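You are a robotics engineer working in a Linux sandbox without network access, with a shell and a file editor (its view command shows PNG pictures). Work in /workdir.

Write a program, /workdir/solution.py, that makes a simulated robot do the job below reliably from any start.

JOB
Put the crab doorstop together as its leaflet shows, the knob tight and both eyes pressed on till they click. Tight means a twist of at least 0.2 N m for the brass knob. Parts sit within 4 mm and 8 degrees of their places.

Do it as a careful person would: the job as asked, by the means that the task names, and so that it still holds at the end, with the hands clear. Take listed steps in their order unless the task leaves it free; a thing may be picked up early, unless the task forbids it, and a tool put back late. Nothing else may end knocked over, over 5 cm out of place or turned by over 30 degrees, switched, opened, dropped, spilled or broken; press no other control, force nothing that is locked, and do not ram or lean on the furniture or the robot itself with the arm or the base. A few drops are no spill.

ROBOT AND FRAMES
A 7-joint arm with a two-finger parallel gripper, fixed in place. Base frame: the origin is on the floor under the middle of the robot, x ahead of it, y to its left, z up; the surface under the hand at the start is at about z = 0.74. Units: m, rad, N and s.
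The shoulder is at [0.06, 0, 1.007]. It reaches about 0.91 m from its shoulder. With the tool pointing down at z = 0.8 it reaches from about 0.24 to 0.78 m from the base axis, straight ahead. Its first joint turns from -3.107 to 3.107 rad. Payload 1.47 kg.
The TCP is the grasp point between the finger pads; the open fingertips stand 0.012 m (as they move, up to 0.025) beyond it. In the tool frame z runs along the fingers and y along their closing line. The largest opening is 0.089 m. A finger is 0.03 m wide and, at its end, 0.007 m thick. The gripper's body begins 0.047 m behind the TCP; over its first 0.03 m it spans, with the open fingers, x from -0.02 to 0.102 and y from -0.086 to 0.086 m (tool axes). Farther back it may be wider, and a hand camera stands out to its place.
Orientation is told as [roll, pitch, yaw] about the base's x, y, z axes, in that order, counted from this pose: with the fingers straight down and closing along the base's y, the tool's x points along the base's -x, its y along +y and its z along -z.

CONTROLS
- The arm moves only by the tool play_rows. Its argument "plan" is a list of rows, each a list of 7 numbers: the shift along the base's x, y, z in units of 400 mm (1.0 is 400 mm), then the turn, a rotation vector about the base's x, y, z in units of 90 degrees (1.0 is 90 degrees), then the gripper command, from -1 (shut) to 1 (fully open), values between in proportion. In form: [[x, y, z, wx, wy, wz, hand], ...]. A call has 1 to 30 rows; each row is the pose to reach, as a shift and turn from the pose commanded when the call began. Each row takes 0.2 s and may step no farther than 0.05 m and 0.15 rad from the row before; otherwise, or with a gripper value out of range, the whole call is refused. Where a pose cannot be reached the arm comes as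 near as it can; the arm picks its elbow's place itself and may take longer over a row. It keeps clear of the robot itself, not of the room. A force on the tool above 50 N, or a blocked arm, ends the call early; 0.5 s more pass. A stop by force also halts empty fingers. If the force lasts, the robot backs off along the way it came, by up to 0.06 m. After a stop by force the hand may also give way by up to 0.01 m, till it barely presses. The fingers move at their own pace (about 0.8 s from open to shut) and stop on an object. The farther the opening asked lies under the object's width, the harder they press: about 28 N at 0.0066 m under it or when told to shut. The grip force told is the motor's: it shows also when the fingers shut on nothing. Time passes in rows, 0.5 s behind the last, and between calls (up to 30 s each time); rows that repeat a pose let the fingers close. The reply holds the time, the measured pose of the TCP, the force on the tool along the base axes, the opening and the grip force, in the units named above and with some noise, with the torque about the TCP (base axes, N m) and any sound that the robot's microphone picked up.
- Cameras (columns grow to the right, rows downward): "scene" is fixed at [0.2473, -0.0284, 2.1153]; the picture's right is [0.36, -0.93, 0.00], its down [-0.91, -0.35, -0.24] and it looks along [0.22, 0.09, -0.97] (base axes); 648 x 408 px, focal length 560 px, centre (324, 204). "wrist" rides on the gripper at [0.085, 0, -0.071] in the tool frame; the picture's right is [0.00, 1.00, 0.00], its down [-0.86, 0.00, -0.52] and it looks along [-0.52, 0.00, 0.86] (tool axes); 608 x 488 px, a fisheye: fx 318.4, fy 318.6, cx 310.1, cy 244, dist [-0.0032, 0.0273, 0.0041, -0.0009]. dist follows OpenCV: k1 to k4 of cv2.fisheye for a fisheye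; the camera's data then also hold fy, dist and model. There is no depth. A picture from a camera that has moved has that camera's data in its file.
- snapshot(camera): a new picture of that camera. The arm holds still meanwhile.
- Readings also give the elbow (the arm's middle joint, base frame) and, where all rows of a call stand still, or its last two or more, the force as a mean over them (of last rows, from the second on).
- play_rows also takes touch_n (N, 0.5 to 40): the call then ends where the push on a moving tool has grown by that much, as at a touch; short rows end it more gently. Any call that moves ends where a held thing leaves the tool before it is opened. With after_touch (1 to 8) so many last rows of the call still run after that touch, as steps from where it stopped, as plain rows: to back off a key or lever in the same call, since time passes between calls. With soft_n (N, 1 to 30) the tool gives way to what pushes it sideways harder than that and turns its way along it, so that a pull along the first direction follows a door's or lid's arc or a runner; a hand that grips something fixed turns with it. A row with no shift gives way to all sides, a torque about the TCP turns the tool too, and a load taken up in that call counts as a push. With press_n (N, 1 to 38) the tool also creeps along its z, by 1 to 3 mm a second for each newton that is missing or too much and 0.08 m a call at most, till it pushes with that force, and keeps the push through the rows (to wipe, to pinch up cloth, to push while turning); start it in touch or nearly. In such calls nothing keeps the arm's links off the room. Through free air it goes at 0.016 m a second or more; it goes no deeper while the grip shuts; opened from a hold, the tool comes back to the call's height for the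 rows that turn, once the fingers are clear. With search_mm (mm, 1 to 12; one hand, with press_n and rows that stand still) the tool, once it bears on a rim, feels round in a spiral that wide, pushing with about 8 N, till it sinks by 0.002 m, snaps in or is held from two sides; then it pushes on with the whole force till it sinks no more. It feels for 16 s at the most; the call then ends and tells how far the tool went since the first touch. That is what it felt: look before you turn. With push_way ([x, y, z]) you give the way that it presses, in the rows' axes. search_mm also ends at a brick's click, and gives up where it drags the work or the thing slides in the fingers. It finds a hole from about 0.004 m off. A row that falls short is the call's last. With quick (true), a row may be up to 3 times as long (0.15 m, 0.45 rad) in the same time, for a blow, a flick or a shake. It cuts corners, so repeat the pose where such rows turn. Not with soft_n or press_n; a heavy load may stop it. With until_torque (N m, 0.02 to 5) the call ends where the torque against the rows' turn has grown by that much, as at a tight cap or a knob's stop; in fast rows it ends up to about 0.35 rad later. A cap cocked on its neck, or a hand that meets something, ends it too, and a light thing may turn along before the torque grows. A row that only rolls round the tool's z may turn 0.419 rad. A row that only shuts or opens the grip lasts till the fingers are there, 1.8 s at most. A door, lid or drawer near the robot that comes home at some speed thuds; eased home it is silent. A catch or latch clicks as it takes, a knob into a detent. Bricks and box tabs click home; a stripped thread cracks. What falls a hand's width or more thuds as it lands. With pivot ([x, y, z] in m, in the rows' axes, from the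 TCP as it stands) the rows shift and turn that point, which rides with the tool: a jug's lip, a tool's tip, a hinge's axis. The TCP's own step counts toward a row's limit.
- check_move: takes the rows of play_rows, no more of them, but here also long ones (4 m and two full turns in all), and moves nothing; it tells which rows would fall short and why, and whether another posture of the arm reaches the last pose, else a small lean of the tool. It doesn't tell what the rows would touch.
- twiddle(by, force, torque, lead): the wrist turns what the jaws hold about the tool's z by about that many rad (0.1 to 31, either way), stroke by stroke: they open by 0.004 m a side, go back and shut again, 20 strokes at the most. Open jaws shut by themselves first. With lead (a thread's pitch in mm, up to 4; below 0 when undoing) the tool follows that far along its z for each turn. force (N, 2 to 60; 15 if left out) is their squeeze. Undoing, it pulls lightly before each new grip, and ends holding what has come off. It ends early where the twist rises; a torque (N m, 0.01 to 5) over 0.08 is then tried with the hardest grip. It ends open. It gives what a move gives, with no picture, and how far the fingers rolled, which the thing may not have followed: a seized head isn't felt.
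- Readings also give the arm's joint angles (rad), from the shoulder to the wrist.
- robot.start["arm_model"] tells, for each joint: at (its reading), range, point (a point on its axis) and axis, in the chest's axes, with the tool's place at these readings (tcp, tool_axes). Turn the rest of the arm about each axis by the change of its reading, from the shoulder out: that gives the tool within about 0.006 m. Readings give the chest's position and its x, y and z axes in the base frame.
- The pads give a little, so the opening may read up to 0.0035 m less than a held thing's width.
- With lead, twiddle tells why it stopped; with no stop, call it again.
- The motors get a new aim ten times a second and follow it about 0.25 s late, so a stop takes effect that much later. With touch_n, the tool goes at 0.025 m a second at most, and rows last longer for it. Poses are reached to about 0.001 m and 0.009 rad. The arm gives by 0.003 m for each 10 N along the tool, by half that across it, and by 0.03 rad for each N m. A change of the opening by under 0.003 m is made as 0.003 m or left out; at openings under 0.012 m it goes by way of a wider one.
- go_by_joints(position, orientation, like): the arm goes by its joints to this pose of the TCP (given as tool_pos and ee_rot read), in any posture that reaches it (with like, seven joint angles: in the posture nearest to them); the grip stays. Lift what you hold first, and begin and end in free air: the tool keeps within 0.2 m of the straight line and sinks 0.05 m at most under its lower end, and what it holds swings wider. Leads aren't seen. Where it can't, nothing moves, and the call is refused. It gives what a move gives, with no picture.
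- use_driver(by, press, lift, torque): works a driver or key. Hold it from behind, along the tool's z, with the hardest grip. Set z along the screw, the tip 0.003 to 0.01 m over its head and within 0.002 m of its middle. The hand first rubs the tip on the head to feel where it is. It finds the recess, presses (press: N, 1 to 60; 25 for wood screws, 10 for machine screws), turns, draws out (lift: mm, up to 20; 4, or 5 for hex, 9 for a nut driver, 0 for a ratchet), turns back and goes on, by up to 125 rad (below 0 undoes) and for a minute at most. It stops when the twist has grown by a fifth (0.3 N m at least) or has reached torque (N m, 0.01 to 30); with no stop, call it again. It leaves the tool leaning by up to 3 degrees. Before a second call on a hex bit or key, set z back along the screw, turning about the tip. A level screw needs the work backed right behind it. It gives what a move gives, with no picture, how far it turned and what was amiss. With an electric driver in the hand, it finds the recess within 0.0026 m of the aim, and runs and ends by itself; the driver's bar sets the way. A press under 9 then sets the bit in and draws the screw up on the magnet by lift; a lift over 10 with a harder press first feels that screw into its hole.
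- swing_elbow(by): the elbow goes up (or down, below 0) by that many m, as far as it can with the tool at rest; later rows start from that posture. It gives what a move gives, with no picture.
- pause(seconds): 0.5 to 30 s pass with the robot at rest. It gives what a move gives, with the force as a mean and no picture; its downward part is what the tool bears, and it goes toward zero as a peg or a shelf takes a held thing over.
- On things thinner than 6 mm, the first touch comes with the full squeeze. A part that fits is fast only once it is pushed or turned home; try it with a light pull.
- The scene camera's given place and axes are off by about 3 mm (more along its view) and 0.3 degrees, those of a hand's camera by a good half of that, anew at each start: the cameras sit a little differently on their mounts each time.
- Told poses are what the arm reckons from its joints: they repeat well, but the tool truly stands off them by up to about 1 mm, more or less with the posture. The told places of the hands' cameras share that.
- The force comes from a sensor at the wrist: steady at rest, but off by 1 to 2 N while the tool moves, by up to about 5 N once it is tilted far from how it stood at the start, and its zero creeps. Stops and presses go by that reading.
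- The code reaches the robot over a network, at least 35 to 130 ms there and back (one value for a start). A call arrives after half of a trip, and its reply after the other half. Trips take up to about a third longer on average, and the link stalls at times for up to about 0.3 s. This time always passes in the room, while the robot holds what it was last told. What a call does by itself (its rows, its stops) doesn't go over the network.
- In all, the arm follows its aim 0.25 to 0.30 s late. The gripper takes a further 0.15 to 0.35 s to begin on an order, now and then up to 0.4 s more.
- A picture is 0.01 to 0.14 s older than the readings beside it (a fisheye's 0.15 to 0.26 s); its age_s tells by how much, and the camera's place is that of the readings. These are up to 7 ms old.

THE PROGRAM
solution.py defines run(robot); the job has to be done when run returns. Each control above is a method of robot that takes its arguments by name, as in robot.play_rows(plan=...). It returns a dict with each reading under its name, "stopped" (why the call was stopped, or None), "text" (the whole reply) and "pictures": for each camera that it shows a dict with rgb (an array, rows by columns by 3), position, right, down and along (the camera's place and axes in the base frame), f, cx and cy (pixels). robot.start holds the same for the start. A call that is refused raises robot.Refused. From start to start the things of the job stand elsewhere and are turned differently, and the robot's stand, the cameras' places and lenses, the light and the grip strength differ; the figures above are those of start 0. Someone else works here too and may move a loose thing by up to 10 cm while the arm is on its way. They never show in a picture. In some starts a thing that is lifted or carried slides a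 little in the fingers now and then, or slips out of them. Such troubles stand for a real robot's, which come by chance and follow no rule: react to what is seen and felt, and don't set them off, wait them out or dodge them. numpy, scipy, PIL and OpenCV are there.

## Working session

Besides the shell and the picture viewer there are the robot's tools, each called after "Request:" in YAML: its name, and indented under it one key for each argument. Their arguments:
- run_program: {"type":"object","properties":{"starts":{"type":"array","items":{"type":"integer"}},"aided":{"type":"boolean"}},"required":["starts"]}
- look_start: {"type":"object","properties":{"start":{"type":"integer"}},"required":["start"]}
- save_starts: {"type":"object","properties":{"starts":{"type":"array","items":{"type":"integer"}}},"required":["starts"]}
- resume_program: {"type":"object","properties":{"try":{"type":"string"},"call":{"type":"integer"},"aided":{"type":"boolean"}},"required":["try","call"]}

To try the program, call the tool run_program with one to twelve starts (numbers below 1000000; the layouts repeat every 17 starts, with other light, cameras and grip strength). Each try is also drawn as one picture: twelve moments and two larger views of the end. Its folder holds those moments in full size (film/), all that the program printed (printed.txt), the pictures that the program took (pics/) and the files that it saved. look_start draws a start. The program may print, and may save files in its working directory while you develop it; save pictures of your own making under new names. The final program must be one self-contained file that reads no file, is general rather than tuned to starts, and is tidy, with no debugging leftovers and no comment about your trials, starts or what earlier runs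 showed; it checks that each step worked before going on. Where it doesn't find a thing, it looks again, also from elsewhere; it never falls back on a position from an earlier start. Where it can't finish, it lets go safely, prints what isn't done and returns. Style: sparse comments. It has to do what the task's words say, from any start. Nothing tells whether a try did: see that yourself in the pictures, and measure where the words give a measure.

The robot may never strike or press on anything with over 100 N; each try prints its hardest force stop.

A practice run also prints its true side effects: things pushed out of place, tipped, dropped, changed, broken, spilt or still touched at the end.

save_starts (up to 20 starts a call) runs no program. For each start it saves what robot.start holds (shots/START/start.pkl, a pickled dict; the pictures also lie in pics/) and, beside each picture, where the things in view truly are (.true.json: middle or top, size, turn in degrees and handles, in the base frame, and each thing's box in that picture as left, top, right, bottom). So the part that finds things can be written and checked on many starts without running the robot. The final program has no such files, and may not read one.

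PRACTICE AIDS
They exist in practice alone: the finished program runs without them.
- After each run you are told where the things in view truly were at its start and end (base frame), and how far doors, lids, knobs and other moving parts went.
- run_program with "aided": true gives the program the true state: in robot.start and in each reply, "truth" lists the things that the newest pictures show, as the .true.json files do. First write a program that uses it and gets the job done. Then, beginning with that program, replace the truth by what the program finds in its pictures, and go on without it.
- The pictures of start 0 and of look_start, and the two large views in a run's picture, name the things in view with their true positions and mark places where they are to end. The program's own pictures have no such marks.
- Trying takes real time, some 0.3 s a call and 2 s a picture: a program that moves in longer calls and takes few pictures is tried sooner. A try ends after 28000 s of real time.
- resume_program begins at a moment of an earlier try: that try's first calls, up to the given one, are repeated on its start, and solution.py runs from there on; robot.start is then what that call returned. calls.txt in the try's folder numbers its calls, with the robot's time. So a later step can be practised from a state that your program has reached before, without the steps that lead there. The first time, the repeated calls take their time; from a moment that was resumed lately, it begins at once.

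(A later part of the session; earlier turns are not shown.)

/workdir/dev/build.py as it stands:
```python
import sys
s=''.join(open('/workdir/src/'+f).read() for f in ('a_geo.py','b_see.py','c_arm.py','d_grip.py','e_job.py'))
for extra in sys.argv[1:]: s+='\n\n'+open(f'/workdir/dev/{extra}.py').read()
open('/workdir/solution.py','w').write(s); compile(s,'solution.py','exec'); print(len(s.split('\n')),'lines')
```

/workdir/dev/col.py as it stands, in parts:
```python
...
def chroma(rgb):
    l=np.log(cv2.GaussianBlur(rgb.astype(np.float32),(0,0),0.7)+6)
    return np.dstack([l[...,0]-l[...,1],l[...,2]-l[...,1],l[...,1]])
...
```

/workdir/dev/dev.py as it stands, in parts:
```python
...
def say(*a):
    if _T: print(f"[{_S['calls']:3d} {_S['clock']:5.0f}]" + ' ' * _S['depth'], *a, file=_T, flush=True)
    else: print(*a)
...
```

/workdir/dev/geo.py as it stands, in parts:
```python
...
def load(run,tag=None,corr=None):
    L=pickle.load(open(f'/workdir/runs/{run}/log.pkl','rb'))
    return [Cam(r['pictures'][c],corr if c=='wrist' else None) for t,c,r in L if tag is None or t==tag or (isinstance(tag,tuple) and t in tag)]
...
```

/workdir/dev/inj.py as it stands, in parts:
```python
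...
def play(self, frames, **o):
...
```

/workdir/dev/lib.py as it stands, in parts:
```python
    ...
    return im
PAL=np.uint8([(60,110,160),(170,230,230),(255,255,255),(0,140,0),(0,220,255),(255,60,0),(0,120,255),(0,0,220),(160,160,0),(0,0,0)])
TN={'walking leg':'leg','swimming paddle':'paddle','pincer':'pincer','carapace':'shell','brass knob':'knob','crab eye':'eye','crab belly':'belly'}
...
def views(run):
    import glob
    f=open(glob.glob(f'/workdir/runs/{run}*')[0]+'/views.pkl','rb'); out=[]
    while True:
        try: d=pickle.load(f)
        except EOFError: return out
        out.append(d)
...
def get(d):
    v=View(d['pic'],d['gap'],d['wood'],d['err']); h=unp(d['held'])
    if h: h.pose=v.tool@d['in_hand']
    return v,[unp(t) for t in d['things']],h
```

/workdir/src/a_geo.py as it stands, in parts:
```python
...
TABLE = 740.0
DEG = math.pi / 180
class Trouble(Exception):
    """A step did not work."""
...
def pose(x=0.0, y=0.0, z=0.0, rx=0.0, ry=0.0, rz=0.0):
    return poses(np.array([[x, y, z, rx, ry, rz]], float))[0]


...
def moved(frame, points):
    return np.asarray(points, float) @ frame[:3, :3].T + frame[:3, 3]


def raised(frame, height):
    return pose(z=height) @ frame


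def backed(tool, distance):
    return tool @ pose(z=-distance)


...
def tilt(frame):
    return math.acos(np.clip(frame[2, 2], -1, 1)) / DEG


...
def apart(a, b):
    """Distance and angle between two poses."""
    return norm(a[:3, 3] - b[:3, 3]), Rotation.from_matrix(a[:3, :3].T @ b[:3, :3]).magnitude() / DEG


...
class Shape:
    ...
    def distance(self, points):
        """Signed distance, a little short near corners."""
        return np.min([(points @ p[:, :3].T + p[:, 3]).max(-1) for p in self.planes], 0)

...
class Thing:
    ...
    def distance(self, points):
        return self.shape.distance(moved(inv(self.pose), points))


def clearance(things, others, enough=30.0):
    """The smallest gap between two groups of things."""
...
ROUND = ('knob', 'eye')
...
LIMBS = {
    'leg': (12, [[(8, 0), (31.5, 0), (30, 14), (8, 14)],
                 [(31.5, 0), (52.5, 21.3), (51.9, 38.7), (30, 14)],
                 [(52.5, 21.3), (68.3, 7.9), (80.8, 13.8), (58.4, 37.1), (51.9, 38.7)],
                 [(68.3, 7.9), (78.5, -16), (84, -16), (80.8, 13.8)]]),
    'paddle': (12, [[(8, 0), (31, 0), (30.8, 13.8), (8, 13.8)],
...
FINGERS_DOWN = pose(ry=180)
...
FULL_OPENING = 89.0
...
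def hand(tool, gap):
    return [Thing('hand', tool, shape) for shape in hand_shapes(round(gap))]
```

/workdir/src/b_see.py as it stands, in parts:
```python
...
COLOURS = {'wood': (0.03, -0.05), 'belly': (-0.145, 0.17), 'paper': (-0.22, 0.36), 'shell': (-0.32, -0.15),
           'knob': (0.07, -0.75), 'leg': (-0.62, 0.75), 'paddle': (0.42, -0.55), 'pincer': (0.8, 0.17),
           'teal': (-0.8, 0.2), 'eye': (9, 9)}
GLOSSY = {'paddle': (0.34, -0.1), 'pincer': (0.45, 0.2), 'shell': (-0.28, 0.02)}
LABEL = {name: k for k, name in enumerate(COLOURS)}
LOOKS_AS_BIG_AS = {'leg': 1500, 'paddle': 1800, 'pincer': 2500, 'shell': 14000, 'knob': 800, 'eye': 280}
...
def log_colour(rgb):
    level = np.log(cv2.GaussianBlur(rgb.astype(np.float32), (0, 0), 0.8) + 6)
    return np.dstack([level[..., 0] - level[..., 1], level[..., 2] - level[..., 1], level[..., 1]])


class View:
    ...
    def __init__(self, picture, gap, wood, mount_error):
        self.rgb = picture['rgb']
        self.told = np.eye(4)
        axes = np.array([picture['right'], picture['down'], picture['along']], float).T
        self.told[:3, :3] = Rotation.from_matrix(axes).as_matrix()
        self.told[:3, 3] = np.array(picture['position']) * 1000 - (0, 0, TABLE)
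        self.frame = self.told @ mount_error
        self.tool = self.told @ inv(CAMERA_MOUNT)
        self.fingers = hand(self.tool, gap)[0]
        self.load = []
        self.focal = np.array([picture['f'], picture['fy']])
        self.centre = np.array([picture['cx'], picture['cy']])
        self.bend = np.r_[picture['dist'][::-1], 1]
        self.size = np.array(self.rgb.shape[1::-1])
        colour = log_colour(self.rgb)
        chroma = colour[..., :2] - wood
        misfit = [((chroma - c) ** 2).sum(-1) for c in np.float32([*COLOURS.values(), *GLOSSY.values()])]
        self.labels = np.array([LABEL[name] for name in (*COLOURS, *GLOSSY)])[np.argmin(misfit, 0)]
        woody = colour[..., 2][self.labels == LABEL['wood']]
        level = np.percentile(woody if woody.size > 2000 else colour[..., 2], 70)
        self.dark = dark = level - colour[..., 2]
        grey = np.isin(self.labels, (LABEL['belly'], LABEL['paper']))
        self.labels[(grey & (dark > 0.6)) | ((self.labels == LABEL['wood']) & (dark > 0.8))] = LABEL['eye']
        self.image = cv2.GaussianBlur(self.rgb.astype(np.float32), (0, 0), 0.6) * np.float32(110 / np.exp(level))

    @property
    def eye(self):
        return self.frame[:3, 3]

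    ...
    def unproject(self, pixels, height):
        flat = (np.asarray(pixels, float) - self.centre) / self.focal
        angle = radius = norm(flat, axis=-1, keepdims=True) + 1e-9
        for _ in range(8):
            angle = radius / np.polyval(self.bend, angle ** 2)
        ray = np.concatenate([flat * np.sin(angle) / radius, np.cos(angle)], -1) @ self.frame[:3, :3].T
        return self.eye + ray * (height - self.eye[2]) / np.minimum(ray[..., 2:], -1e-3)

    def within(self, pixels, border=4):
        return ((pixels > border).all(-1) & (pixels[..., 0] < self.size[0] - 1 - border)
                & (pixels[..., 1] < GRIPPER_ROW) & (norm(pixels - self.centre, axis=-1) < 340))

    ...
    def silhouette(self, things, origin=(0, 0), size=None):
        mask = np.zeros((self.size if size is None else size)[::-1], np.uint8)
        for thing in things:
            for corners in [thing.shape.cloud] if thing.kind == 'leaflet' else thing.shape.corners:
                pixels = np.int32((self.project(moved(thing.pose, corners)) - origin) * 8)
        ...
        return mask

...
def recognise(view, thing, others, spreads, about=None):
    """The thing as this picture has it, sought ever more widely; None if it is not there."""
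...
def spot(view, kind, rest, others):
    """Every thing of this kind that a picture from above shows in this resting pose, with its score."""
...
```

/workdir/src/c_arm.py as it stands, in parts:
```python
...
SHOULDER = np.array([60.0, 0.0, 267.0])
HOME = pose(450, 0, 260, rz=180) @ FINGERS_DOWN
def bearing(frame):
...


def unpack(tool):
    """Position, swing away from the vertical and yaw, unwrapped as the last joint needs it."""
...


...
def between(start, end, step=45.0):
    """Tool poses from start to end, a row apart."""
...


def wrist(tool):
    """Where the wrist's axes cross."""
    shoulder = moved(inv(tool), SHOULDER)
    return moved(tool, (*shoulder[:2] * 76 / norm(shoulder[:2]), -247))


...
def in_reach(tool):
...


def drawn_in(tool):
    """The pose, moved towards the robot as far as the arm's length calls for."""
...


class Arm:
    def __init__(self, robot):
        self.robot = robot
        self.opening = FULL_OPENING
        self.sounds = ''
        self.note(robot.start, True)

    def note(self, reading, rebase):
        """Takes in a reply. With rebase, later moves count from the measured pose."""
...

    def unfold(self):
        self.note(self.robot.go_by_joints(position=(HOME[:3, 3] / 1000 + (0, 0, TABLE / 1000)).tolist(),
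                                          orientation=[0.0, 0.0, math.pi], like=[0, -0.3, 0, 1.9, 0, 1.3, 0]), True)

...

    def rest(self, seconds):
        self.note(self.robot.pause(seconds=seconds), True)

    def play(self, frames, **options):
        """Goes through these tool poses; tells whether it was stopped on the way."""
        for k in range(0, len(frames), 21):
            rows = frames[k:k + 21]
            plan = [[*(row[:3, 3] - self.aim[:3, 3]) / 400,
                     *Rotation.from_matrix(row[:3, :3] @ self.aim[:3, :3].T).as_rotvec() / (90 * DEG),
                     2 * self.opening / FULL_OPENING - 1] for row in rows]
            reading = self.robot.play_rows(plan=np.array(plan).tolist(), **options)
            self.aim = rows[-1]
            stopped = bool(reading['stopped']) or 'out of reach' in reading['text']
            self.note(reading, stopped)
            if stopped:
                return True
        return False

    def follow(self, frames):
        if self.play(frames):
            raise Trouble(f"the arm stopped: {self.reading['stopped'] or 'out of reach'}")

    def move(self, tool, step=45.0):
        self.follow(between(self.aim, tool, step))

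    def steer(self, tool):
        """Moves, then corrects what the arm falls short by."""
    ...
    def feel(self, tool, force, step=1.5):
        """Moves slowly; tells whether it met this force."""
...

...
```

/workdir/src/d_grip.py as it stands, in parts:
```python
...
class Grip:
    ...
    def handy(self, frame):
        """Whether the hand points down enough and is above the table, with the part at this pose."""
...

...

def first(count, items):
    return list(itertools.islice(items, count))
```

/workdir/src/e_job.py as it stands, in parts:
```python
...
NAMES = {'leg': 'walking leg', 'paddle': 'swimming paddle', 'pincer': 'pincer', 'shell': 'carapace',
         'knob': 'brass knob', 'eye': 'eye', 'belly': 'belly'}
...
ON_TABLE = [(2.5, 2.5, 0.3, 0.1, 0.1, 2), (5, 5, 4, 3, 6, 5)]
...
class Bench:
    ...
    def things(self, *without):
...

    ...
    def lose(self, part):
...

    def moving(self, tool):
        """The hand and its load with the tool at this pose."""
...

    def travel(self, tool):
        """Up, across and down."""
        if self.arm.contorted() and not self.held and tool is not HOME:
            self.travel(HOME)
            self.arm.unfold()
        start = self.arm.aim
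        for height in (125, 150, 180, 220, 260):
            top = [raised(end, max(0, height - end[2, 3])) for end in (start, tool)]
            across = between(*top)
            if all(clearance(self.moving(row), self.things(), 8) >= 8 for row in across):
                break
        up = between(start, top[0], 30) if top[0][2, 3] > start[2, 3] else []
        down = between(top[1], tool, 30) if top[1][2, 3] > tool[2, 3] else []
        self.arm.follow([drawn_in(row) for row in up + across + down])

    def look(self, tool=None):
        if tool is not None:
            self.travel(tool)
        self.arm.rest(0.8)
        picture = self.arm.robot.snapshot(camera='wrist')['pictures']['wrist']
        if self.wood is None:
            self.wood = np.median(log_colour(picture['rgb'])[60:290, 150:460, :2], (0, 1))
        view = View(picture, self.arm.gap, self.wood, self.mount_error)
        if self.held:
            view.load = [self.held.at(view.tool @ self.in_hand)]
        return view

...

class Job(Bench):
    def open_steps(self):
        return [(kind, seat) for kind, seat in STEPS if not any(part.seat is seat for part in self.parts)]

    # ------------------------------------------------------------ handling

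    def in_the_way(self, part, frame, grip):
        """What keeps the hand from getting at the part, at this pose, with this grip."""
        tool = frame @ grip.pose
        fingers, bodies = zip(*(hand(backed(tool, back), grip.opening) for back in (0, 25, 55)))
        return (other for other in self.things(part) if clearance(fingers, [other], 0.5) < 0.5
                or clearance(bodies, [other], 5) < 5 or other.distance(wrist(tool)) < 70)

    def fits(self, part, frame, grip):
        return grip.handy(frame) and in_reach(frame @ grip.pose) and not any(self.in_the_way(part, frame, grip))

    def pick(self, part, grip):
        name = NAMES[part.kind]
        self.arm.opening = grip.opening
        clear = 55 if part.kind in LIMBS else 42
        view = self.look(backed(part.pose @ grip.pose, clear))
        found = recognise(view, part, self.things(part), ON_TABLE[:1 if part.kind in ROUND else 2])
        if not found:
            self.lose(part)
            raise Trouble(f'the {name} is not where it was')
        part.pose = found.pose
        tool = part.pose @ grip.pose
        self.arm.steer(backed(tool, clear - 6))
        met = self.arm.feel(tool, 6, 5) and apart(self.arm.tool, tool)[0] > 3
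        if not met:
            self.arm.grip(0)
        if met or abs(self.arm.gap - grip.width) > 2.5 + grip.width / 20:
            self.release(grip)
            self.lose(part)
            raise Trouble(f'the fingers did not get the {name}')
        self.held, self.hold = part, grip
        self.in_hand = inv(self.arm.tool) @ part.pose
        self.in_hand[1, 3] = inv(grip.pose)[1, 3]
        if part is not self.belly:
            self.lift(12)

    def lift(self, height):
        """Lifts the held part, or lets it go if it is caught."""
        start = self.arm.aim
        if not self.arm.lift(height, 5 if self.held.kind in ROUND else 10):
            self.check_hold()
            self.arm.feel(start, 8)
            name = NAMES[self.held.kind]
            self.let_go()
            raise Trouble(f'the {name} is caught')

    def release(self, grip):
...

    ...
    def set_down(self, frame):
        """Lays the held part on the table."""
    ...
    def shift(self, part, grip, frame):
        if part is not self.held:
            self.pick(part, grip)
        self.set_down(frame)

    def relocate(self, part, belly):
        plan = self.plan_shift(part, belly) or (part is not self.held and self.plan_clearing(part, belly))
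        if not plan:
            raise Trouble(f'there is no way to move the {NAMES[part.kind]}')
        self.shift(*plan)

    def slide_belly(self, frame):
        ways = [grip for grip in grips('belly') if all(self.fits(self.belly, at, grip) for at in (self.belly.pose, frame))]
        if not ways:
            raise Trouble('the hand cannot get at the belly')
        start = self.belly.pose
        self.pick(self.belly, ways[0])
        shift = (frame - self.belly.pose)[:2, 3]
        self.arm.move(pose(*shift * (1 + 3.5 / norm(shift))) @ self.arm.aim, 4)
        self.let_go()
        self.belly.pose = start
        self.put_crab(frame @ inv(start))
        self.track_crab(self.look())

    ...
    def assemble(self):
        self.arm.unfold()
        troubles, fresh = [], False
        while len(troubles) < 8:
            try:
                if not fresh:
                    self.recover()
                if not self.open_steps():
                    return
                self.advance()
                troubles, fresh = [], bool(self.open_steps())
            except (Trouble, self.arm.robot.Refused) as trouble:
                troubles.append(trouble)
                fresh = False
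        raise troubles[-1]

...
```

View /workdir/v/a.png

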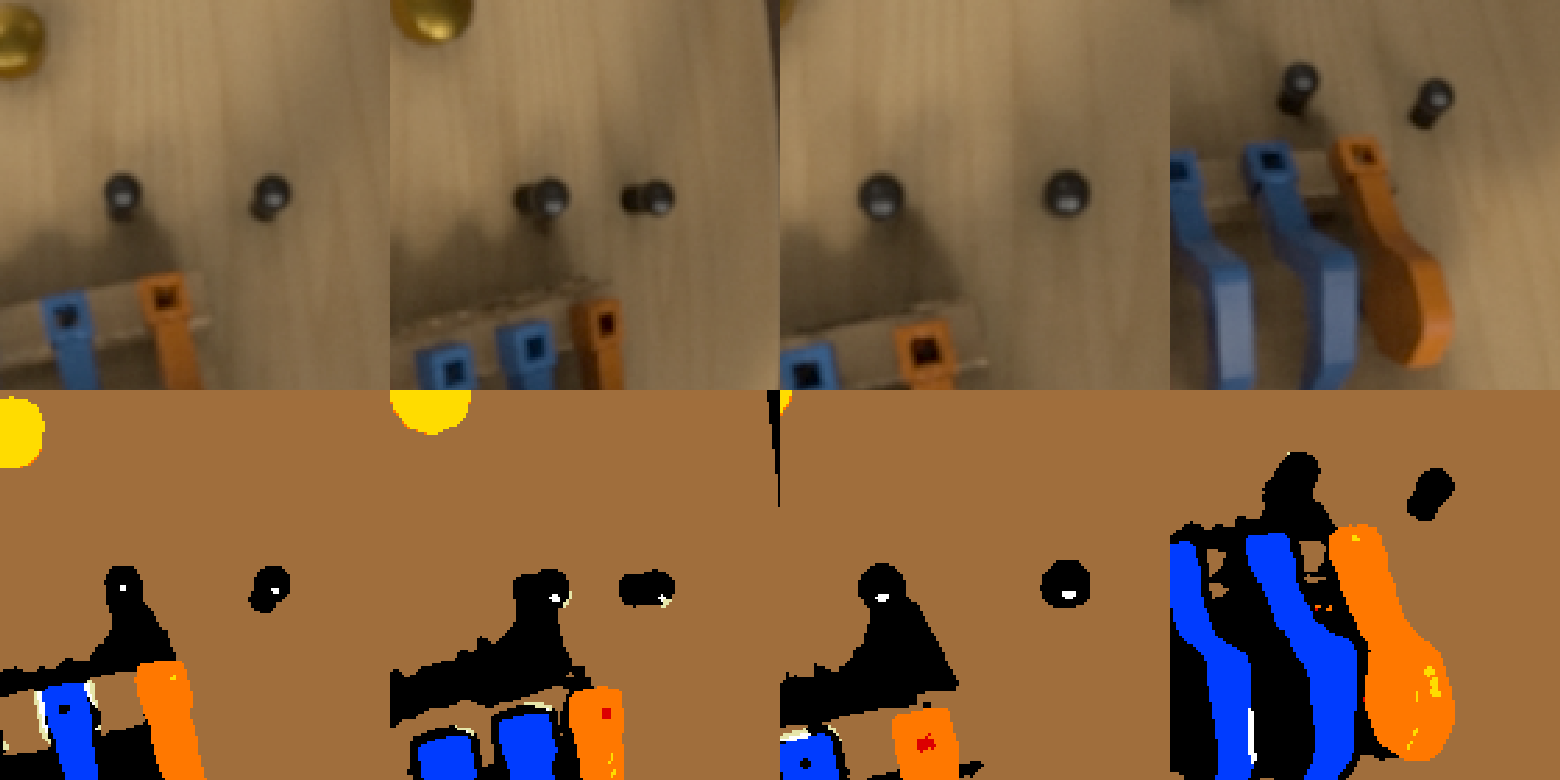

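```bash
cd /workdir/dev; cat > t18.py <<'E'
exec(open("lib.py").read())
import glob
P=[];N=[]
for run in sorted(glob.glob('/workdir/runs/01[247]_*')):
    V=views(run.split('/')[-1]); k0=next(k for k,d in enumerate(V) if len(d['things'])>10); th=get(V[k0])[1]
    tr=[np.array(t['centre'])*1000-(0,0,740) for d in V[:3] for t in (d['truth'] or []) if 'eye' in t['name']]
    eyes=[t for t in th if t.kind=='eye' and any(norm(t.middle-p)<4 for p in tr)]
    p=[];n=[]
    for k in range(3):
        v=get(V[k])[0]; v.frame=v.told@V[k0]['err']
        ch=log_colour(v.rgb)[...,:2]-V[k]['wood']
        F=np.dstack([v.dark,ch[...,1]-ch[...,0],ch])
        pix=np.dstack(np.meshgrid(*map(np.arange,v.size))); w=v.unproject(pix,0)
        ok=v.within(pix)&(cv2.dilate(v.silhouette([v.fingers]+[t for t in th if t.kind not in('eye','board')]),np.ones((9,9)))==0)&(w[...,0]>400)&(w[...,0]<840)&(w[...,1]>-400)&(w[...,1]<430)
        e=v.silhouette(eyes)
        p.append(F[ok&(cv2.erode(e,np.ones((3,3)))>0)]); n.append(F[ok&(v.labels==LABEL['eye'])&(cv2.dilate(v.silhouette([Thing('eye',pose(*q[:2])) for q in tr]),np.ones((9,9)))==0)])
    p=np.vstack(p);n=np.vstack(n);P.append(p);N.append(n)
    if len(p): print(run[-10:],len(p),'dark',np.percentile(p[:,0],(10,50,90)),'blue',np.percentile(p[:,1],(10,50,90)),'|',len(n),np.percentile(n[:,0],(50,90)),np.percentile(n[:,1],(10,50,90)))
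P=np.vstack(P);N=np.vstack(N)
im=np.zeros((300,400,3),np.uint8)
for c,A in ((1,P),(2,N)):
    H=np.histogram2d(A[:,0],A[:,1],(100,100),((0,2.5),(-1,1.5)))[0]; im[...,c]=cv2.resize(np.uint8(255*(H/H.max())**.35),(400,300),interpolation=0)
for d in np.arange(0,2.5,.5): cv2.line(im,(0,int(d*120)),(400,int(d*120)),(120,0,0)); cv2.line(im,(int(d*160),0),(int(d*160),300),(120,0,0))
cv2.imwrite('/workdir/v/a.png',cv2.resize(im,None,fx=1.5,fy=1.5))
E
python t18.py
```

```text
012_start0 577 dark [0.88 1.31 1.68] blue [-0.24  0.12  0.51] | 6310 [0.81 1.06] [-0.04  0.2   0.25]
012_start1 590 dark [0.8  1.25 1.72] blue [-0.23  0.15  0.49] | 4842 [0.95 1.41] [-0.18 -0.08  0.2 ]
012_start3 706 dark [0.74 1.12 1.56] blue [-0.11  0.18  0.52] | 5293 [0.89 1.26] [-0.09  0.1   0.24]
014_start0 576 dark [0.87 1.27 1.66] blue [-0.25  0.12  0.51] | 5916 [0.79 1.06] [-0.05  0.2   0.25]
014_start1 593 dark [0.81 1.29 1.7 ] blue [-0.23  0.13  0.48] | 5305 [0.94 1.39] [-0.16 -0.06  0.23]
014_start3 708 dark [0.75 1.11 1.54] blue [-0.11  0.19  0.52] | 4758 [0.89 1.28] [-0.1   0.08  0.24]
014_start4 566 dark [0.69 1.24 1.59] blue [-0.12  0.15  0.5 ] | 12631 [0.89 1.08] [-0.15 -0.05  0.22]
014_start6 755 dark [0.75 1.24 1.67] blue [-0.17  0.16  0.5 ] | 7038 [0.89 1.29] [-0.14  0.14  0.24]
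014_start7 586 dark [0.86 1.37 1.66] blue [-0.11  0.2   0.57] | 9218 [0.87 1.19] [-0.22  0.12  0.27]
017_start0 577 dark [0.87 1.29 1.68] blue [-0.24  0.12  0.5 ] | 5843 [0.81 1.06] [-0.05  0.2   0.26]
017_start1 589 dark [0.81 1.29 1.7 ] blue [-0.23  0.12  0.49] | 5176 [0.95 1.39] [-0.16 -0.06  0.23]
017_start2 544 dark [0.75 1.25 1.65] blue [-0.16  0.21  0.62] | 5223 [0.87 1.18] [-0.03  0.12  0.21]
017_start4 571 dark [0.68 1.23 1.58] blue [-0.11  0.15  0.49] | 12456 [0.89 1.08] [-0.15 -0.04  0.22]
017_start5 640 dark [0.74 1.17 1.56] blue [-0.12  0.2   0.55] | 5388 [0.89 1.29] [-0.08  0.05  0.25]
017_start8 300 dark [0.85 1.37 1.81] blue [-0.15  0.08  0.52] | 10445 [0.9  1.16] [-0.11  0.01  0.24]
```

View /workdir/v/a.png

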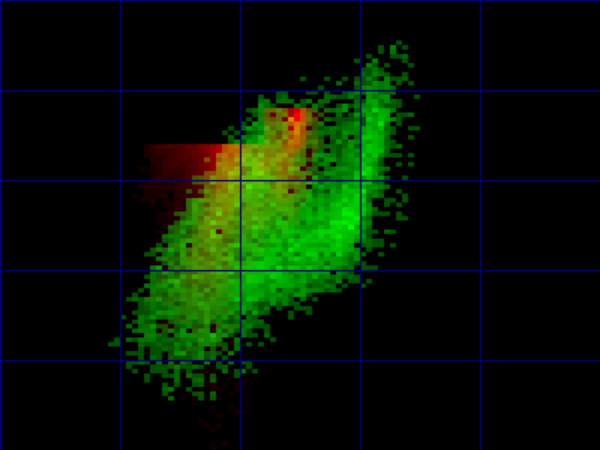

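```bash
cd /workdir; sed -n '/^\[225 /,/^\[236 /p' runs/017_start1/trace.txt | cut -c1-250; cat > dev/x.py <<'E'
def _run(robot):
    robot.start = robot.pause(seconds=0.5); a = Arm(robot); a.opening = 0
    grip = pose(70.9,-19.7,20.4,97.4,-120.4,-72.1); tool = raised(pose(476.5,400.5,2.1,-22.2,-2.8,-164.0) @ grip, 25)
    def check(rows):
        plan = [[*(row[:3, 3] - a.aim[:3, 3]) / 400, *Rotation.from_matrix(row[:3, :3] @ a.aim[:3, :3].T).as_rotvec() / (90 * DEG), -1] for row in rows]
        r = robot._r.check_move(plan=np.array(plan).tolist()); say(len(rows), {k: v for k, v in r.items() if k != 'pictures'})
    say(a.reading['joint angles'], unpack(a.tool), unpack(tool))
    top = raised(a.aim, 125 - a.aim[2, 3]); top2 = raised(tool, 125 - tool[2, 3])
    check([top]); check([top] + between(top, top2) + [tool])
    a.move(raised(a.aim, 230 - a.aim[2, 3])); say(a.reading['joint angles'])
    t = raised(tool, 230 - tool[2, 3])
    a.note(robot.go_by_joints(position=(t[:3, 3] / 1000 + (0, 0, .74)).tolist(), orientation=Rotation.from_matrix((t @ FINGERS_DOWN)[:3, :3]).as_euler('xyz').tolist(), like=[bearing(t) * DEG, -0.3, 0, 1.9, 0, 1.3, 0]), True)
    say(a.reading['joint angles'], apart(a.tool, t), a.gap); check([tool, raised(tool, -25)])
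    a.move(tool); say(a.reading['joint angles'], a.gap)
E
python dev/build.py dev x; python -c "
import pickle,glob
d=pickle.load(open(glob.glob('/workdir/shots/0/start.pkl')[0],'rb'))
for j in d['arm_model']['joints'] if 'joints' in d['arm_model'] else d['arm_model'].items(): print(j if not isinstance(j,dict) else j['range'])" | cut -c1-200
```

```text
[225   373] shift paddle[477.7,407.4,8.2,-13.8,119.1,-118.7] grip(w40.5,awk36,[70.9,-19.7,20.4,97.4,-120.4,-72.1]) [476.5,400.5,2.1,-22.2,-2.8,-164.0]
[225   373]  pick paddle[477.7,407.4,8.2,-13.8,119.1,-118.7] grip(w40.5,awk36,[70.9,-19.7,20.4,97.4,-120.4,-72.1])
[229   382]   v37 pick paddle[479.0,406.8,8.7,-13.0,119.5,-119.1] d [-1.07  0.9   0.47 -0.02  0.06 -0.8 ] shows [0.86 1.  ] 79
[233   388]   play_rows {'touch_n': 6} z 27.2 F [0.3 0.7 0.1] Tz -0.03 gap 0.0483 
[235   392]   play_rows {'touch_n': 10} z 39.2 F [ 0.7  0.6 -0.5] Tz 0.02 gap 0.042 
[235   392]  set_down [476.5,400.5,2.1,-22.2,-2.8,-164.0]
[236   396]   play_rows {} z 124.8 F [ 0.4  1.1 -1.3] Tz -0.1 gap 0.042 out of reach, approached as far as the arm can: row 18 (row 18: joint 6, 7 at its end (1 is at the shoulder); short by 0.003 m and 0.087 rad)
1744 lines
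('at', [-1.66138, -0.85905, 1.10148, 2.10836, 0.74229, 1.53118, 2.35393])
('range', [[-3.05433, 3.05433], [-2.02458, 2.05949], [-3.05433, 3.05433], [-0.05236, 3.15905], [-3.05433, 3.05433], [-1.65806, 3.10669], [-3.05433, 3.05433]])
('point', [[0.06, 0.0, 0.0], [0.06, 0.0, 0.0], [0.0801, 0.221, 0.1914], [0.1253, 0.2013, 0.2094], [0.4055, -0.0059, 0.2526], [0.4055, -0.0059, 0.2526], [0.4591, -0.0597, 0.1556]])
('axis', [[0.0, 0.0, 1.0], [0.9959, -0.0905, 0.0], [0.0685, 0.7541, 0.6531], [0.5031, 0.5392, -0.6754], [0.7049, -0.7081, -0.0403], [0.7087, 0.7055, 0.0001], [-0.0004, 0.0005, -1.0]])
('slides', [False, False, False, False, False, False, False])
('tcp', [0.459, -0.0597, 0.0058])
('tool_axes', [[-1.0, 0.0, 0.0004], [0.0, 1.0, 0.0005], [-0.0004, 0.0005, -1.0]])
```

Request:
resume_program:
  try: "017_start1"
  call: 235

```text
start 1: the program ran to its end; ended at 395 s after 5 calls; force stops 0; side effects: crab paddle4 is still touched; picture: runs/018_start1/film.png
truly, at the start (base frame, m): walking leg middle [0.461, 0.309, 0.775], turned -151.0 degrees; swimming paddle middle [0.479, 0.279, 0.769], turned -151.0 degrees; walking leg middle [0.495, 0.248, 0.775], turned -151.0 degrees; pincer middle [0.504, 0.213, 0.778], turned -151.0 degrees; walking leg middle [0.529, 0.187, 0.775], turned -151.0 degrees; walking leg middle [0.541, -0.156, 0.775], turned 176.0 degrees; pincer middle [0.529, -0.19, 0.778], turned 176.0 degrees; walking leg middle [0.536, -0.225, 0.775], turned 176.0 degrees; walking leg middle [0.534, -0.26, 0.775], turned 176.0 degrees; swimming paddle middle [0.533, -0.295, 0.769], turned 176.0 degrees; carapace middle [0.744, 0.349, 0.752], turned -101.0 degrees; brass knob middle [0.777, -0.082, 0.751], turned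 -106.0 degrees; crab eye middle [0.806, -0.251, 0.752], turned -83.0 degrees; crab eye middle [0.7, -0.309, 0.752], turned -87.0 degrees; peg board middle [0.526, -0.225, 0.755], turned -94.0 degrees
truly, at the end (base frame, m): walking leg middle [0.737, 0.121, 0.769], turned 63.0 degrees; swimming paddle middle [0.445, 0.391, 0.95], turned -167.0 degrees; walking leg middle [0.696, 0.135, 0.769], turned 89.0 degrees; pincer middle [0.493, 0.206, 0.78], turned -152.0 degrees; walking leg middle [0.654, 0.123, 0.769], turned 116.0 degrees; walking leg middle [0.657, -0.065, 0.769], turned -114.0 degrees; pincer middle [0.529, -0.19, 0.778], turned 176.0 degrees; walking leg middle [0.699, -0.076, 0.769], turned -87.0 degrees; walking leg middle [0.74, -0.061, 0.769], turned -61.0 degrees; swimming paddle middle [0.533, -0.295, 0.769], turned 176.0 degrees; carapace middle [0.744, 0.349, 0.752], turned -101.0 degrees; brass knob middle [0.748, -0.151, 0.751], turned -106.0 degrees; crab eye middle [0.806, -0.251, 0.752], turned -83.0 degrees; crab eye middle [0.7, -0.309, 0.752], turned -87.0 degrees; green pane middle [0.575, 0.49, 0.795], turned 0.0 degrees; peg board middle [0.486, 0.243, 0.755], turned -61.0 degrees
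, 0, 1.9, 0, 1.3, 0]), True)
           ~~~~~~~~~~~~~~~~~~^^^^^^^^^^^^^^^^^^^^^^^^^^^^^^^^^^^^^^^^^^^^^^^^^^^^^^^^^^^^^^^^^^^^^^^^^^^^^^^^^^^^^^^^^^^^^^^^^^^^^^^^^^^^^^^^^^^^^^^^^^^^^^^^^^^^^^^^^^^^^^^^^^^^^^^^^^^^^^^^^^^^^^^^^^^^^^^^^^^^^^^^^^^^
  File "solution.py", line 1710, in g
    r = f(**k); _S['calls'] += 1; _S['clock'] = r.get('clock', _S['clock'])
           ~~~~~~~~~~~~^^
Refused: it found no way there; nothing moved
```

```bash
cd /workdir; cut -c1-700 runs/018_start1/trace.txt
```

```text
[  1   393] [-0.55, 1.628, 1.258, 2.567, 0.23, -1.007, -1.78] [414.9  369.1   39.3   53.09 -30.11 241.49] [410.64 403.67  65.62 -23.79 -31.98 277.07]
[  1   393] 1 {'stopped': None, 'text': 'every row is in reach', 'every row is in reach': ''}
[  1   393] 17 {'stopped': None, 'text': 'would fall short: row 16, 17 (row 16: joint 6, 7 at its end (1 is at the shoulder); short by 0.003 m and 0.087 rad; another posture of the arm reaches the last pose)', 'would fall short': 'row 16, 17 (row 16: joint 6, 7 at its end (1 is at the shoulder); short by 0.003 m and 0.087 rad; another posture of the arm reaches the last pose)'}
[  2   395] [-0.646, 1.197, 1.854, 2.566, 0.958, -0.892, -1.798]
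[  2   395] Traceback (most recent call last):
  File "solution.py", line 1724, in run
    try: _run(_Robot(robot))
         ~~~~^^^^^^^^^^^^^^^
  File "solution.py", line 1741, in _run
    a.note(robot.go_by_joints(position=(t[:3, 3] / 1000 + (0, 0, .74)).tolist(), orientation=Rotation.from_matrix((t @ FINGERS_DOWN)[:3, :3]).as_euler('xyz').tolist(), like=[bearing(t) * DEG, -0.3, 0, 1.9, 0, 1.3, 0]), True)
           ~~~~~~~~~~~~~~~~~~^^^^^^^^^^^^^^^^^^^^^^^^^^^^^^^^^^^^^^^^^^^^^^^^^^^^^^^^^^^^^^^^^^^^^^^^^^^^^^^^^^^^^^^^^^^^^^^^^^^^^^^^^^^^^^^^^^^^^^^^^^^^^^^^^^^^^^^^^^^^^^^^^^^^^^^^^^^^^^^^^^^^^^^^^^^^^^^^^^^^^^^^^^^^
  File "solution.py", line 1710, in g
    r = f(**k); _S['calls'] += 1; _S['clock'] = r.get('clock', _S['clock'])
           ~~~~~~~~~~~~^^
Refused: it found no way there; nothing moved

[  2   395] cpu 0
```

```bash
cd /workdir; cat > dev/x.py <<'E'
def _run(robot):
    robot.start = robot.pause(seconds=0.5); a = Arm(robot); a.opening = 0
    grip = pose(70.9,-19.7,20.4,97.4,-120.4,-72.1); tool = raised(pose(476.5,400.5,2.1,-22.2,-2.8,-164.0) @ grip, 25)
    def hop(t, like=True):
        k = dict(like=[bearing(t) * DEG, -0.3, 0, 1.9, 0, 1.3, 0]) if like else {}
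        try: a.note(robot._r.go_by_joints(position=(t[:3, 3] / 1000 + (0, 0, .74)).tolist(), orientation=Rotation.from_matrix((t @ FINGERS_DOWN)[:3, :3]).as_euler('xyz').tolist(), **k), True)
        except robot.Refused as e: say('refused', e); return False
        say(a.reading['joint angles'], apart(a.tool, t), a.gap, a.reading['clock']); return True
    a.move(raised(a.aim, 230 - a.aim[2, 3])); say(a.reading['joint angles'])
    if not hop(HOME):
        if not hop(HOME, False): pass
        a.play(between(a.aim, HOME)); say(a.reading['joint angles'], apart(a.tool, HOME)); hop(HOME)
    hop(raised(tool, 230 - tool[2, 3]))
    a.move(tool); say(a.reading['joint angles'], a.gap)
E
python dev/build.py dev x; cd dev; cat > t19.py <<'E'
exec(open("lib.py").read())
def forearm(tool):
    w=wrist(tool)-SHOULDER; d=min(norm(w),648)
    pitch=math.asin(w[2]/norm(w))-math.acos((351.2**2+d*d-297.7**2)/(2*351.2*d))-12.7*DEG
    return np.r_[w[:2]/norm(w[:2])*math.cos(pitch),math.sin(pitch)]
for run in ('017_start1','017_start5','017_start8'):
  for k,d in enumerate(views(run)):
    v=get(d)[0]; f=forearm(v.tool)@v.tool[:3,:3]; j=np.array(d['joints'])/DEG
    if 180-tilt(v.tool)>38 or (k%25==0): print(run[-1],k,v.tool[:3,3].round(),round(180-tilt(v.tool)),'pred j6,j7',round(math.acos(f[2])/DEG),round(math.atan2(f[1],f[0])/DEG),'real',j.round().astype(int))
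E
python t19.py
```

```text
1744 lines
1 0 [ 549. -199.  229.] 31 pred j6,j7 26 55 real [ -5  -5 -19 133  26  25 -45]
1 25 [464. 312. 101.] 0 pred j6,j7 45 -9 real [ -1  22  41 117 -19  48  22]
1 37 [390. 328.  53.] 61 pred j6,j7 65 -177 real [ -40   90   72  157   13  -58 -103]
5 0 [ 549. -200.  231.] 31 pred j6,j7 26 56 real [ -1  -5 -23 132  25  25 -45]
5 25 [549. 309. 135.] 0 pred j6,j7 57 114 real [ -5  34  46  97 -28  61 -96]
5 32 [464. 363.  56.] 61 pred j6,j7 64 -154 real [ 59  35   3 112 -76  66 145]
5 33 [483. 354.  57.] 43 pred j6,j7 30 54 real [ 70  32 -36 139 -24 -32 162]
5 36 [353. 220.  57.] 61 pred j6,j7 61 -175 real [-48 -26 114 153 -73  39 156]
5 37 [420. 223.  58.] 43 pred j6,j7 72 -26 real [  1  44  56 111 -58  94  39]
5 50 [499. 271.  88.] 8 pred j6,j7 33 -13 real [-27  33  63 121 -46  45  41]
5 52 [410. 381.  53.] 61 pred j6,j7 66 -156 real [ 37  41  36 114 -86  85 150]
5 53 [472. 331.  66.] 40 pred j6,j7 28 17 real [-28  39  53 137 -39  -6 112]
5 75 [549.  40. 230.] 31 pred j6,j7 19 -15 real [-56 -25  62 140  42  26 -25]
8 0 [ 549. -199.  230.] 31 pred j6,j7 27 56 real [ -3  -5 -22 132  25  25 -45]
8 25 [ 549. -200.  230.] 31 pred j6,j7 27 56 real [ -3  -5 -21 132  26  25 -45]
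8 50 [653.   2. 196.] 31 pred j6,j7 15 0 real [-69  30  73 120 -58  29  40]
8 75 [560. 429. 135.] 1 pred j6,j7 66 0 real [ 12  53  50  69 -40  74  19]
8 100 [576. 386. 135.] 0 pred j6,j7 64 0 real [  8  47  43  75 -32  70  17]
8 125 [550.  41. 230.] 31 pred j6,j7 19 -15 real [-65 -34  69 138  56  33 -34]
8 150 [ 644. -228.  185.] 31 pred j6,j7 24 54 real [-47  19  26 114  13  21 -36]
8 156 [614. 151.  57.] 61 pred j6,j7 53 169 real [ -62   80   79  128   51  -19 -136]
8 157 [554. 184.  58.] 43 pred j6,j7 33 -32 real [  32   33   12  126   78  -40 -161]
8 175 [ 448. -261.  135.] 0 pred j6,j7 48 0 real [-38   6   4 125  -1  48   1]
8 200 [524. 381. 195.] 31 pred j6,j7 36 -80 real [ -6  24  57 111 -61  49  85]
8 201 [ 427. -343.   57.] 55 pred j6,j7 80 150 real [ -32   50  -40   94   66  100 -156]
8 202 [ 457. -261.   72.] 46 pred j6,j7 42 -20 real [ 56  51 -70 145  19   5 -70]
8 225 [755. 149. 135.] 0 pred j6,j7 81 -113 real [  6  63  19  36 -17  82 118]
8 237 [496.  93.  58.] 55 pred j6,j7 59 -177 real [ -81   52   72  145 -175   20  110]
8 250 [760. 126. 135.] 0 pred j6,j7 81 -113 real [ 11  62  -3  36   3  81 112]
8 270 [513.  93.  57.] 55 pred j6,j7 58 -159 real [ 26  23   6 129 -73  61 149]
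8 271 [539.  20.  72.] 46 pred j6,j7 43 17 real [ -3  14  -8 135  82  44  -2]
8 275 [549. 280. 230.] 31 pred j6,j7 32 -65 real [ -2   4  36 122 -36  33  60]
8 300 [ 443. -120.  196.] 31 pred j6,j7 21 58 real [-59 -34  40 156  62  35 -67]
8 303 [513. -18.  57.] 54 pred j6,j7 51 174 real [  26   17  -44  145  109   55 -151]
8 304 [536.  36.  72.] 45 pred j6,j7 40 -20 real [  12   35   22  125   92  -55 -165]
8 325 [585.  27.  96.] 0 pred j6,j7 46 7 real [ -26   66   68   70  120  -80 -154]
```

Request:
resume_program:
  try: "017_start1"
  call: 235

```text
start 1: the program ran to its end; ended at 406 s after 8 calls; force stops 0; side effects: crab paddle4 is still touched; picture: runs/019_start1/film.png
truly, at the start (base frame, m): walking leg middle [0.461, 0.309, 0.775], turned -151.0 degrees; swimming paddle middle [0.479, 0.279, 0.769], turned -151.0 degrees; walking leg middle [0.495, 0.248, 0.775], turned -151.0 degrees; pincer middle [0.504, 0.213, 0.778], turned -151.0 degrees; walking leg middle [0.529, 0.187, 0.775], turned -151.0 degrees; walking leg middle [0.541, -0.156, 0.775], turned 176.0 degrees; pincer middle [0.529, -0.19, 0.778], turned 176.0 degrees; walking leg middle [0.536, -0.225, 0.775], turned 176.0 degrees; walking leg middle [0.534, -0.26, 0.775], turned 176.0 degrees; swimming paddle middle [0.533, -0.295, 0.769], turned 176.0 degrees; carapace middle [0.744, 0.349, 0.752], turned -101.0 degrees; brass knob middle [0.777, -0.082, 0.751], turned -106.0 degrees; crab eye middle [0.806, -0.251, 0.752], turned -83.0 degrees; crab eye middle [0.7, -0.309, 0.752], turned -87.0 degrees; peg board middle [0.526, -0.225, 0.755], turned -94.0 degrees
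truly, at the end (base frame, m): walking leg middle [0.737, 0.121, 0.769], turned 63.0 degrees; swimming paddle middle [0.444, 0.392, 0.783], turned -165.0 degrees; walking leg middle [0.696, 0.135, 0.769], turned 89.0 degrees; pincer middle [0.493, 0.206, 0.78], turned -152.0 degrees; walking leg middle [0.654, 0.123, 0.769], turned 116.0 degrees; walking leg middle [0.657, -0.065, 0.769], turned -114.0 degrees; pincer middle [0.529, -0.19, 0.778], turned 176.0 degrees; walking leg middle [0.699, -0.076, 0.769], turned -87.0 degrees; walking leg middle [0.74, -0.061, 0.769], turned -61.0 degrees; swimming paddle middle [0.533, -0.295, 0.769], turned 176.0 degrees; carapace middle [0.744, 0.349, 0.752], turned -101.0 degrees; brass knob middle [0.748, -0.151, 0.751], turned -106.0 degrees; crab eye middle [0.806, -0.251, 0.752], turned -83.0 degrees; crab eye middle [0.7, -0.309, 0.752], turned -87.0 degrees; green pane middle [0.575, 0.49, 0.795], turned 0.0 degrees; peg board middle [0.486, 0.243, 0.755], turned -61.0 degrees
```

```bash
cd /workdir; cut -c1-250 runs/019_start1/trace.txt
```

```text
[  2   395] [-0.644, 1.201, 1.854, 2.562, 0.958, -0.892, -1.803]
[  2   395] refused it found no way there; nothing moved
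[  2   395] [-0.063, -0.291, 0.056, 2.243, 0.021, 1.185, -0.021] (np.float64(0.8062257748298098), 0.39263704650789) 42.0 398.8
[  3   400] [-0.066, -0.283, 0.063, 2.238, 0.012, 1.19, -0.005] (np.float64(0.9165151389912424), 0.46262138420217613)
[  3   400] [0.002, -0.283, 0.0, 2.236, 0.002, 1.194, -0.005] (np.float64(0.9273618495495214), 0.381110324645399) 42.0 400.5
[  3   400] [1.204, 0.293, -0.091, 1.766, -0.682, 1.304, -0.318] (np.float64(0.313416597625116), 0.1430032230017166) 42.0 403.4
[  4   406] [1.173, 0.543, -0.087, 1.876, -0.775, 1.016, -0.079] 42.0
[  4   406] cpu 0
```

```bash
cd /workdir; cp -r src src_ctx5; python - <<'E'
def sub(p,a,b):
    s=open(p).read(); assert s.count(a)==1,(p,a,s.count(a)); open(p,'w').write(s.replace(a,b))
def cut(p,a,b,new):
    s=open(p).read(); i=s.index(a); j=s.index(b,i); open(p,'w').write(s[:i]+new+s[j:])
e='src/e_job.py'; c='src/c_arm.py'; b='src/b_see.py'
cut(c,"    def unfold(self):","    def rest(self",'''    def swing(self, tool):
        """Goes to a pose in free air by the joints, into an easy posture if there is a way."""
        goal = {'position': ((tool[:3, 3] + (0, 0, TABLE)) / 1000).tolist(),
                'orientation': Rotation.from_matrix((tool @ FINGERS_DOWN)[:3, :3]).as_euler('xyz').tolist()}
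        for posture in ({'like': [bearing(tool) * DEG, -0.3, 0, 1.9, 0, 1.3, 0]}, {}):
            with contextlib.suppress(self.robot.Refused):
                return self.note(self.robot.go_by_joints(**goal, **posture), True)
        raise Trouble('the arm finds no way')

    def contorted(self):
        joints = np.array(self.reading['joint angles']) / DEG
        return abs(joints[0] - bearing(self.tool)) > 75 or joints[5] < -10

''')
cut(c,"    def play(self","    def follow(self",'''    def plan(self, frames):
        return np.array([[*(frame[:3, 3] - self.aim[:3, 3]) / 400,
                          *Rotation.from_matrix(frame[:3, :3] @ self.aim[:3, :3].T).as_rotvec() / (90 * DEG),
                          2 * self.opening / FULL_OPENING - 1] for frame in frames]).tolist()

    def play(self, frames, **options):
        """Goes through these tool poses; tells whether it was stopped on the way."""
        for rows in batches(frames):
            reading = self.robot.play_rows(plan=self.plan(rows), **options)
            self.aim = rows[-1]
            stopped = bool(reading['stopped']) or 'out of reach' in reading['text']
            self.note(reading, stopped)
            if stopped:
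                return True
        return False

''')
sub(c,"    def move(self, tool",'''    def glide(self, frames):
        """Follows these poses while the arm's posture allows it; tells whether it got through."""
        for rows in batches(frames):
            if 'fall short' in self.robot.check_move(plan=self.plan(rows))['text']:
                return False
            self.follow(rows)
        return True

    def move(self, tool''')
sub(c,"def wrist(tool):",'''def batches(frames):
    """As many rows at a time as turn the tool by less than half a turn."""
    return [frames[k:k + 21] for k in range(0, len(frames), 21)]


def wrist(tool):''')
sub(c,"class Arm:",'''def aloft(tool):
    return drawn_in(raised(tool, max(0, 230 - tool[2, 3])))


class Arm:''')
cut(e,"    def travel(self","    def look(self",'''    def route(self, tool):
        """Up, across and down."""
        start = self.arm.aim
        for height in (125, 150, 180, 220, 260):
            top = [raised(end, max(0, height - end[2, 3])) for end in (start, tool)]
            across = between(*top)
            if all(clearance(self.moving(row), self.things(), 8) >= 8 for row in across):
                break
        up = between(start, top[0], 30) if top[0][2, 3] > start[2, 3] else []
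        down = between(top[1], tool, 30) if top[1][2, 3] > tool[2, 3] else []
        return [drawn_in(row) for row in up + across + down]

    def unfold(self):
        if not self.arm.glide(self.route(HOME)):
            self.arm.play(between(self.arm.aim, aloft(self.arm.aim)))
        self.arm.swing(HOME)

    def travel(self, tool):
        """Goes to a pose, by way of other postures if the present one does not lead there."""
        def arrived():
            return self.arm.glide(self.route(tool))

        if (self.arm.contorted() and not self.held) or not arrived():
            self.unfold()
            if not arrived():
                self.arm.swing(aloft(tool))
                if not arrived():
                    raise Trouble('a pose is out of reach')

''')
sub(e,"        self.arm.unfold()\n        troubles, fresh = [], False\n        while len(troubles) < 8:","        self.arm.swing(HOME)\n        troubles, fresh = [], False\n        while len(troubles) < 14:")
sub(e,"""class Job(Bench):
""",'''class Job(Bench):
    def __init__(self, robot):
        super().__init__(robot)
        self.mishaps = []

''')
cut(e,"    def in_the_way(self","    def lift(self",'''    def in_the_way(self, part, frame, grip):
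        """What keeps the hand from getting at the part, at this pose, with this grip."""
        tool = frame @ grip.pose
        fingers, bodies = zip(hand(tool, grip.width), *(hand(backed(tool, back), grip.opening) for back in (0, 25, 55)))
        return (other for other in self.things(part) if clearance(fingers, [other], 0.5) < 0.5
                or clearance(bodies, [other], 5) < 5 or other.distance(wrist(tool)) < 70)

    def fits(self, part, frame, grip):
        tool = frame @ grip.pose
        return (grip.handy(frame) and in_reach(tool) and not any(same_pinch(tool, other) for other in self.mishaps)
                and not any(self.in_the_way(part, frame, grip)))

    @contextlib.contextmanager
    def trying(self, tool):
        """Remembers a pose of the hand that led to trouble, so that others are tried first."""
        try:
            yield
        except Trouble:
            self.mishaps.append(tool)
            raise

    def grasp(self, part, grip):
        name = NAMES[part.kind]
        self.arm.opening = grip.opening
        clear = 55 if part.kind in LIMBS else 42
        view = self.look(backed(part.pose @ grip.pose, clear))
        found = recognise(view, part, self.things(part), ON_TABLE[:1 if part.kind in ROUND else 2])
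        if not found:
            self.lose(part)
            raise Trouble(f'the {name} is not where it was')
        part.pose = found.pose
        tool = part.pose @ grip.pose
        self.arm.steer(backed(tool, clear - 6))
        met = self.arm.feel(tool, 6, 5) and apart(self.arm.tool, tool)[0] > 3
        if not met:
            self.arm.grip(0)
        if met or abs(self.arm.gap - grip.width - 0.5) > 3.5 + grip.width / 20:
            self.release(grip)
            self.lose(part)
            raise Trouble(f'the fingers did not get the {name}')

    def pick(self, part, grip):
        with self.trying(part.pose @ grip.pose):
            self.grasp(part, grip)
            self.held, self.hold = part, grip
            self.in_hand = inv(self.arm.tool) @ part.pose
            self.in_hand[1, 3] = inv(grip.pose)[1, 3]
            if part is not self.belly:
                self.lift(12)

''')
sub(e,"""            self.pick(part, grip)
        self.set_down(frame)
""","""            self.pick(part, grip)
        with self.trying(frame @ grip.pose):
            self.set_down(frame)
""")
sub(e,"""        if not plan:
            raise Trouble(f'there is no way""","""        if not plan:
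            self.mishaps = []
            raise Trouble(f'there is no way""")
sub(e,"""        if not ways:
            raise Trouble('the hand cannot""","""        if not ways:
            self.mishaps = []
            raise Trouble('the hand cannot""")
sub(e,"troubles, fresh = [], bool(self.open_steps())","troubles, self.mishaps, fresh = [], [], bool(self.open_steps())")
sub('src/d_grip.py',"def first(count",'''def same_pinch(a, b):
    """Whether the fingers close on the same spot and along the same line at two poses of the tool."""
    return abs(a[:3, 1] @ b[:3, 1]) > 0.94 and norm(moved(a, (0, 0, 12)) - moved(b, (0, 0, 12))) < 18


def first(count''')
sub(b,"'teal': (-0.8, 0.2), 'eye': (9, 9)}","'teal': (-0.8, 0.2)}")
sub(b,"LABEL = {name: k for k, name in enumerate(COLOURS)}","LABEL = {name: k for k, name in enumerate([*COLOURS, 'eye', 'shade'])}")
cut(b,"        grey = np.isin(","        self.image =",'''        grey = np.isin(self.labels, (LABEL['belly'], LABEL['paper']))
        shade = (grey & (dark > 0.6)) | ((self.labels == LABEL['wood']) & (dark > 0.8))
        blackness = dark + 1.2 * (chroma[..., 1] - chroma[..., 0])
        peak = cv2.dilate(np.where(shade, blackness, 0), np.ones((17, 17)))
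        self.labels[shade] = LABEL['shade']
        self.labels[shade & (peak > 1.45) & (np.maximum(dark, blackness) > 0.5 * np.minimum(peak, 2.2))] = LABEL['eye']
''')
E
sed -i 's/(160,160,0),(0,0,0)\])/(160,160,0),(0,0,0),(120,120,120)])/' dev/lib.py
cd dev; cat > t20.py <<'E'
exec(open("lib.py").read())
import glob
for run in sorted(glob.glob('/workdir/runs/01[247]_*')):
    V=views(run.split('/')[-1]); k0=next(k for k,d in enumerate(V) if len(d['things'])>10); th=get(V[k0])[1]
    tr=[np.array(t['centre'])*1000-(0,0,740) for d in V[:3] for t in (d['truth'] or []) if 'eye' in t['name']]
    o=[t for t in th if t.kind not in('eye','board')]; out=[]
    for k in [k for k in range(k0) if k not in(3,4,5)]:
        v=get(V[k])[0]; v.frame=v.told@V[k0]['err']
        out.append(' '.join(('' if any(norm(t.middle-p)<3 for p in tr) else 'FALSE')+'%.2f'%m for m,t in spot(v,'eye',pose(),o)))
    print(run[-10:],out)
E
python t20.py; python t8.py 2>&1 | tail -32 | cut -c1-150
```

```text
012_start0 ['1.21 1.14', '', '', '1.22 1.21', '', '', '', '', '']
012_start1 ['1.21 1.18', '', '']
012_start3 ['1.13 1.13', 'FALSE0.87 1.13', '']
014_start0 ['1.15 1.18', '', '']
014_start1 ['1.21 1.18', '', '']
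014_start3 ['FALSE0.87 1.18 1.10', 'FALSE0.90 1.13 FALSE0.87', '']
014_start4 ['FALSE0.86 1.11 1.08', '', '']
014_start6 ['1.17 1.15', '1.17', '']
014_start7 ['1.20 1.12', '1.22 FALSE0.86', '']
017_start0 ['1.21 1.17', '', '']
017_start1 ['1.21 1.18', '', '']
017_start2 ['FALSE1.00 1.10 1.12', '1.20', '']
017_start4 ['1.08 1.15', '', '']
017_start5 ['1.06 1.16', '1.16', '']
017_start8 ['1.03 1.14', '1.16', 'FALSE0.93']
```

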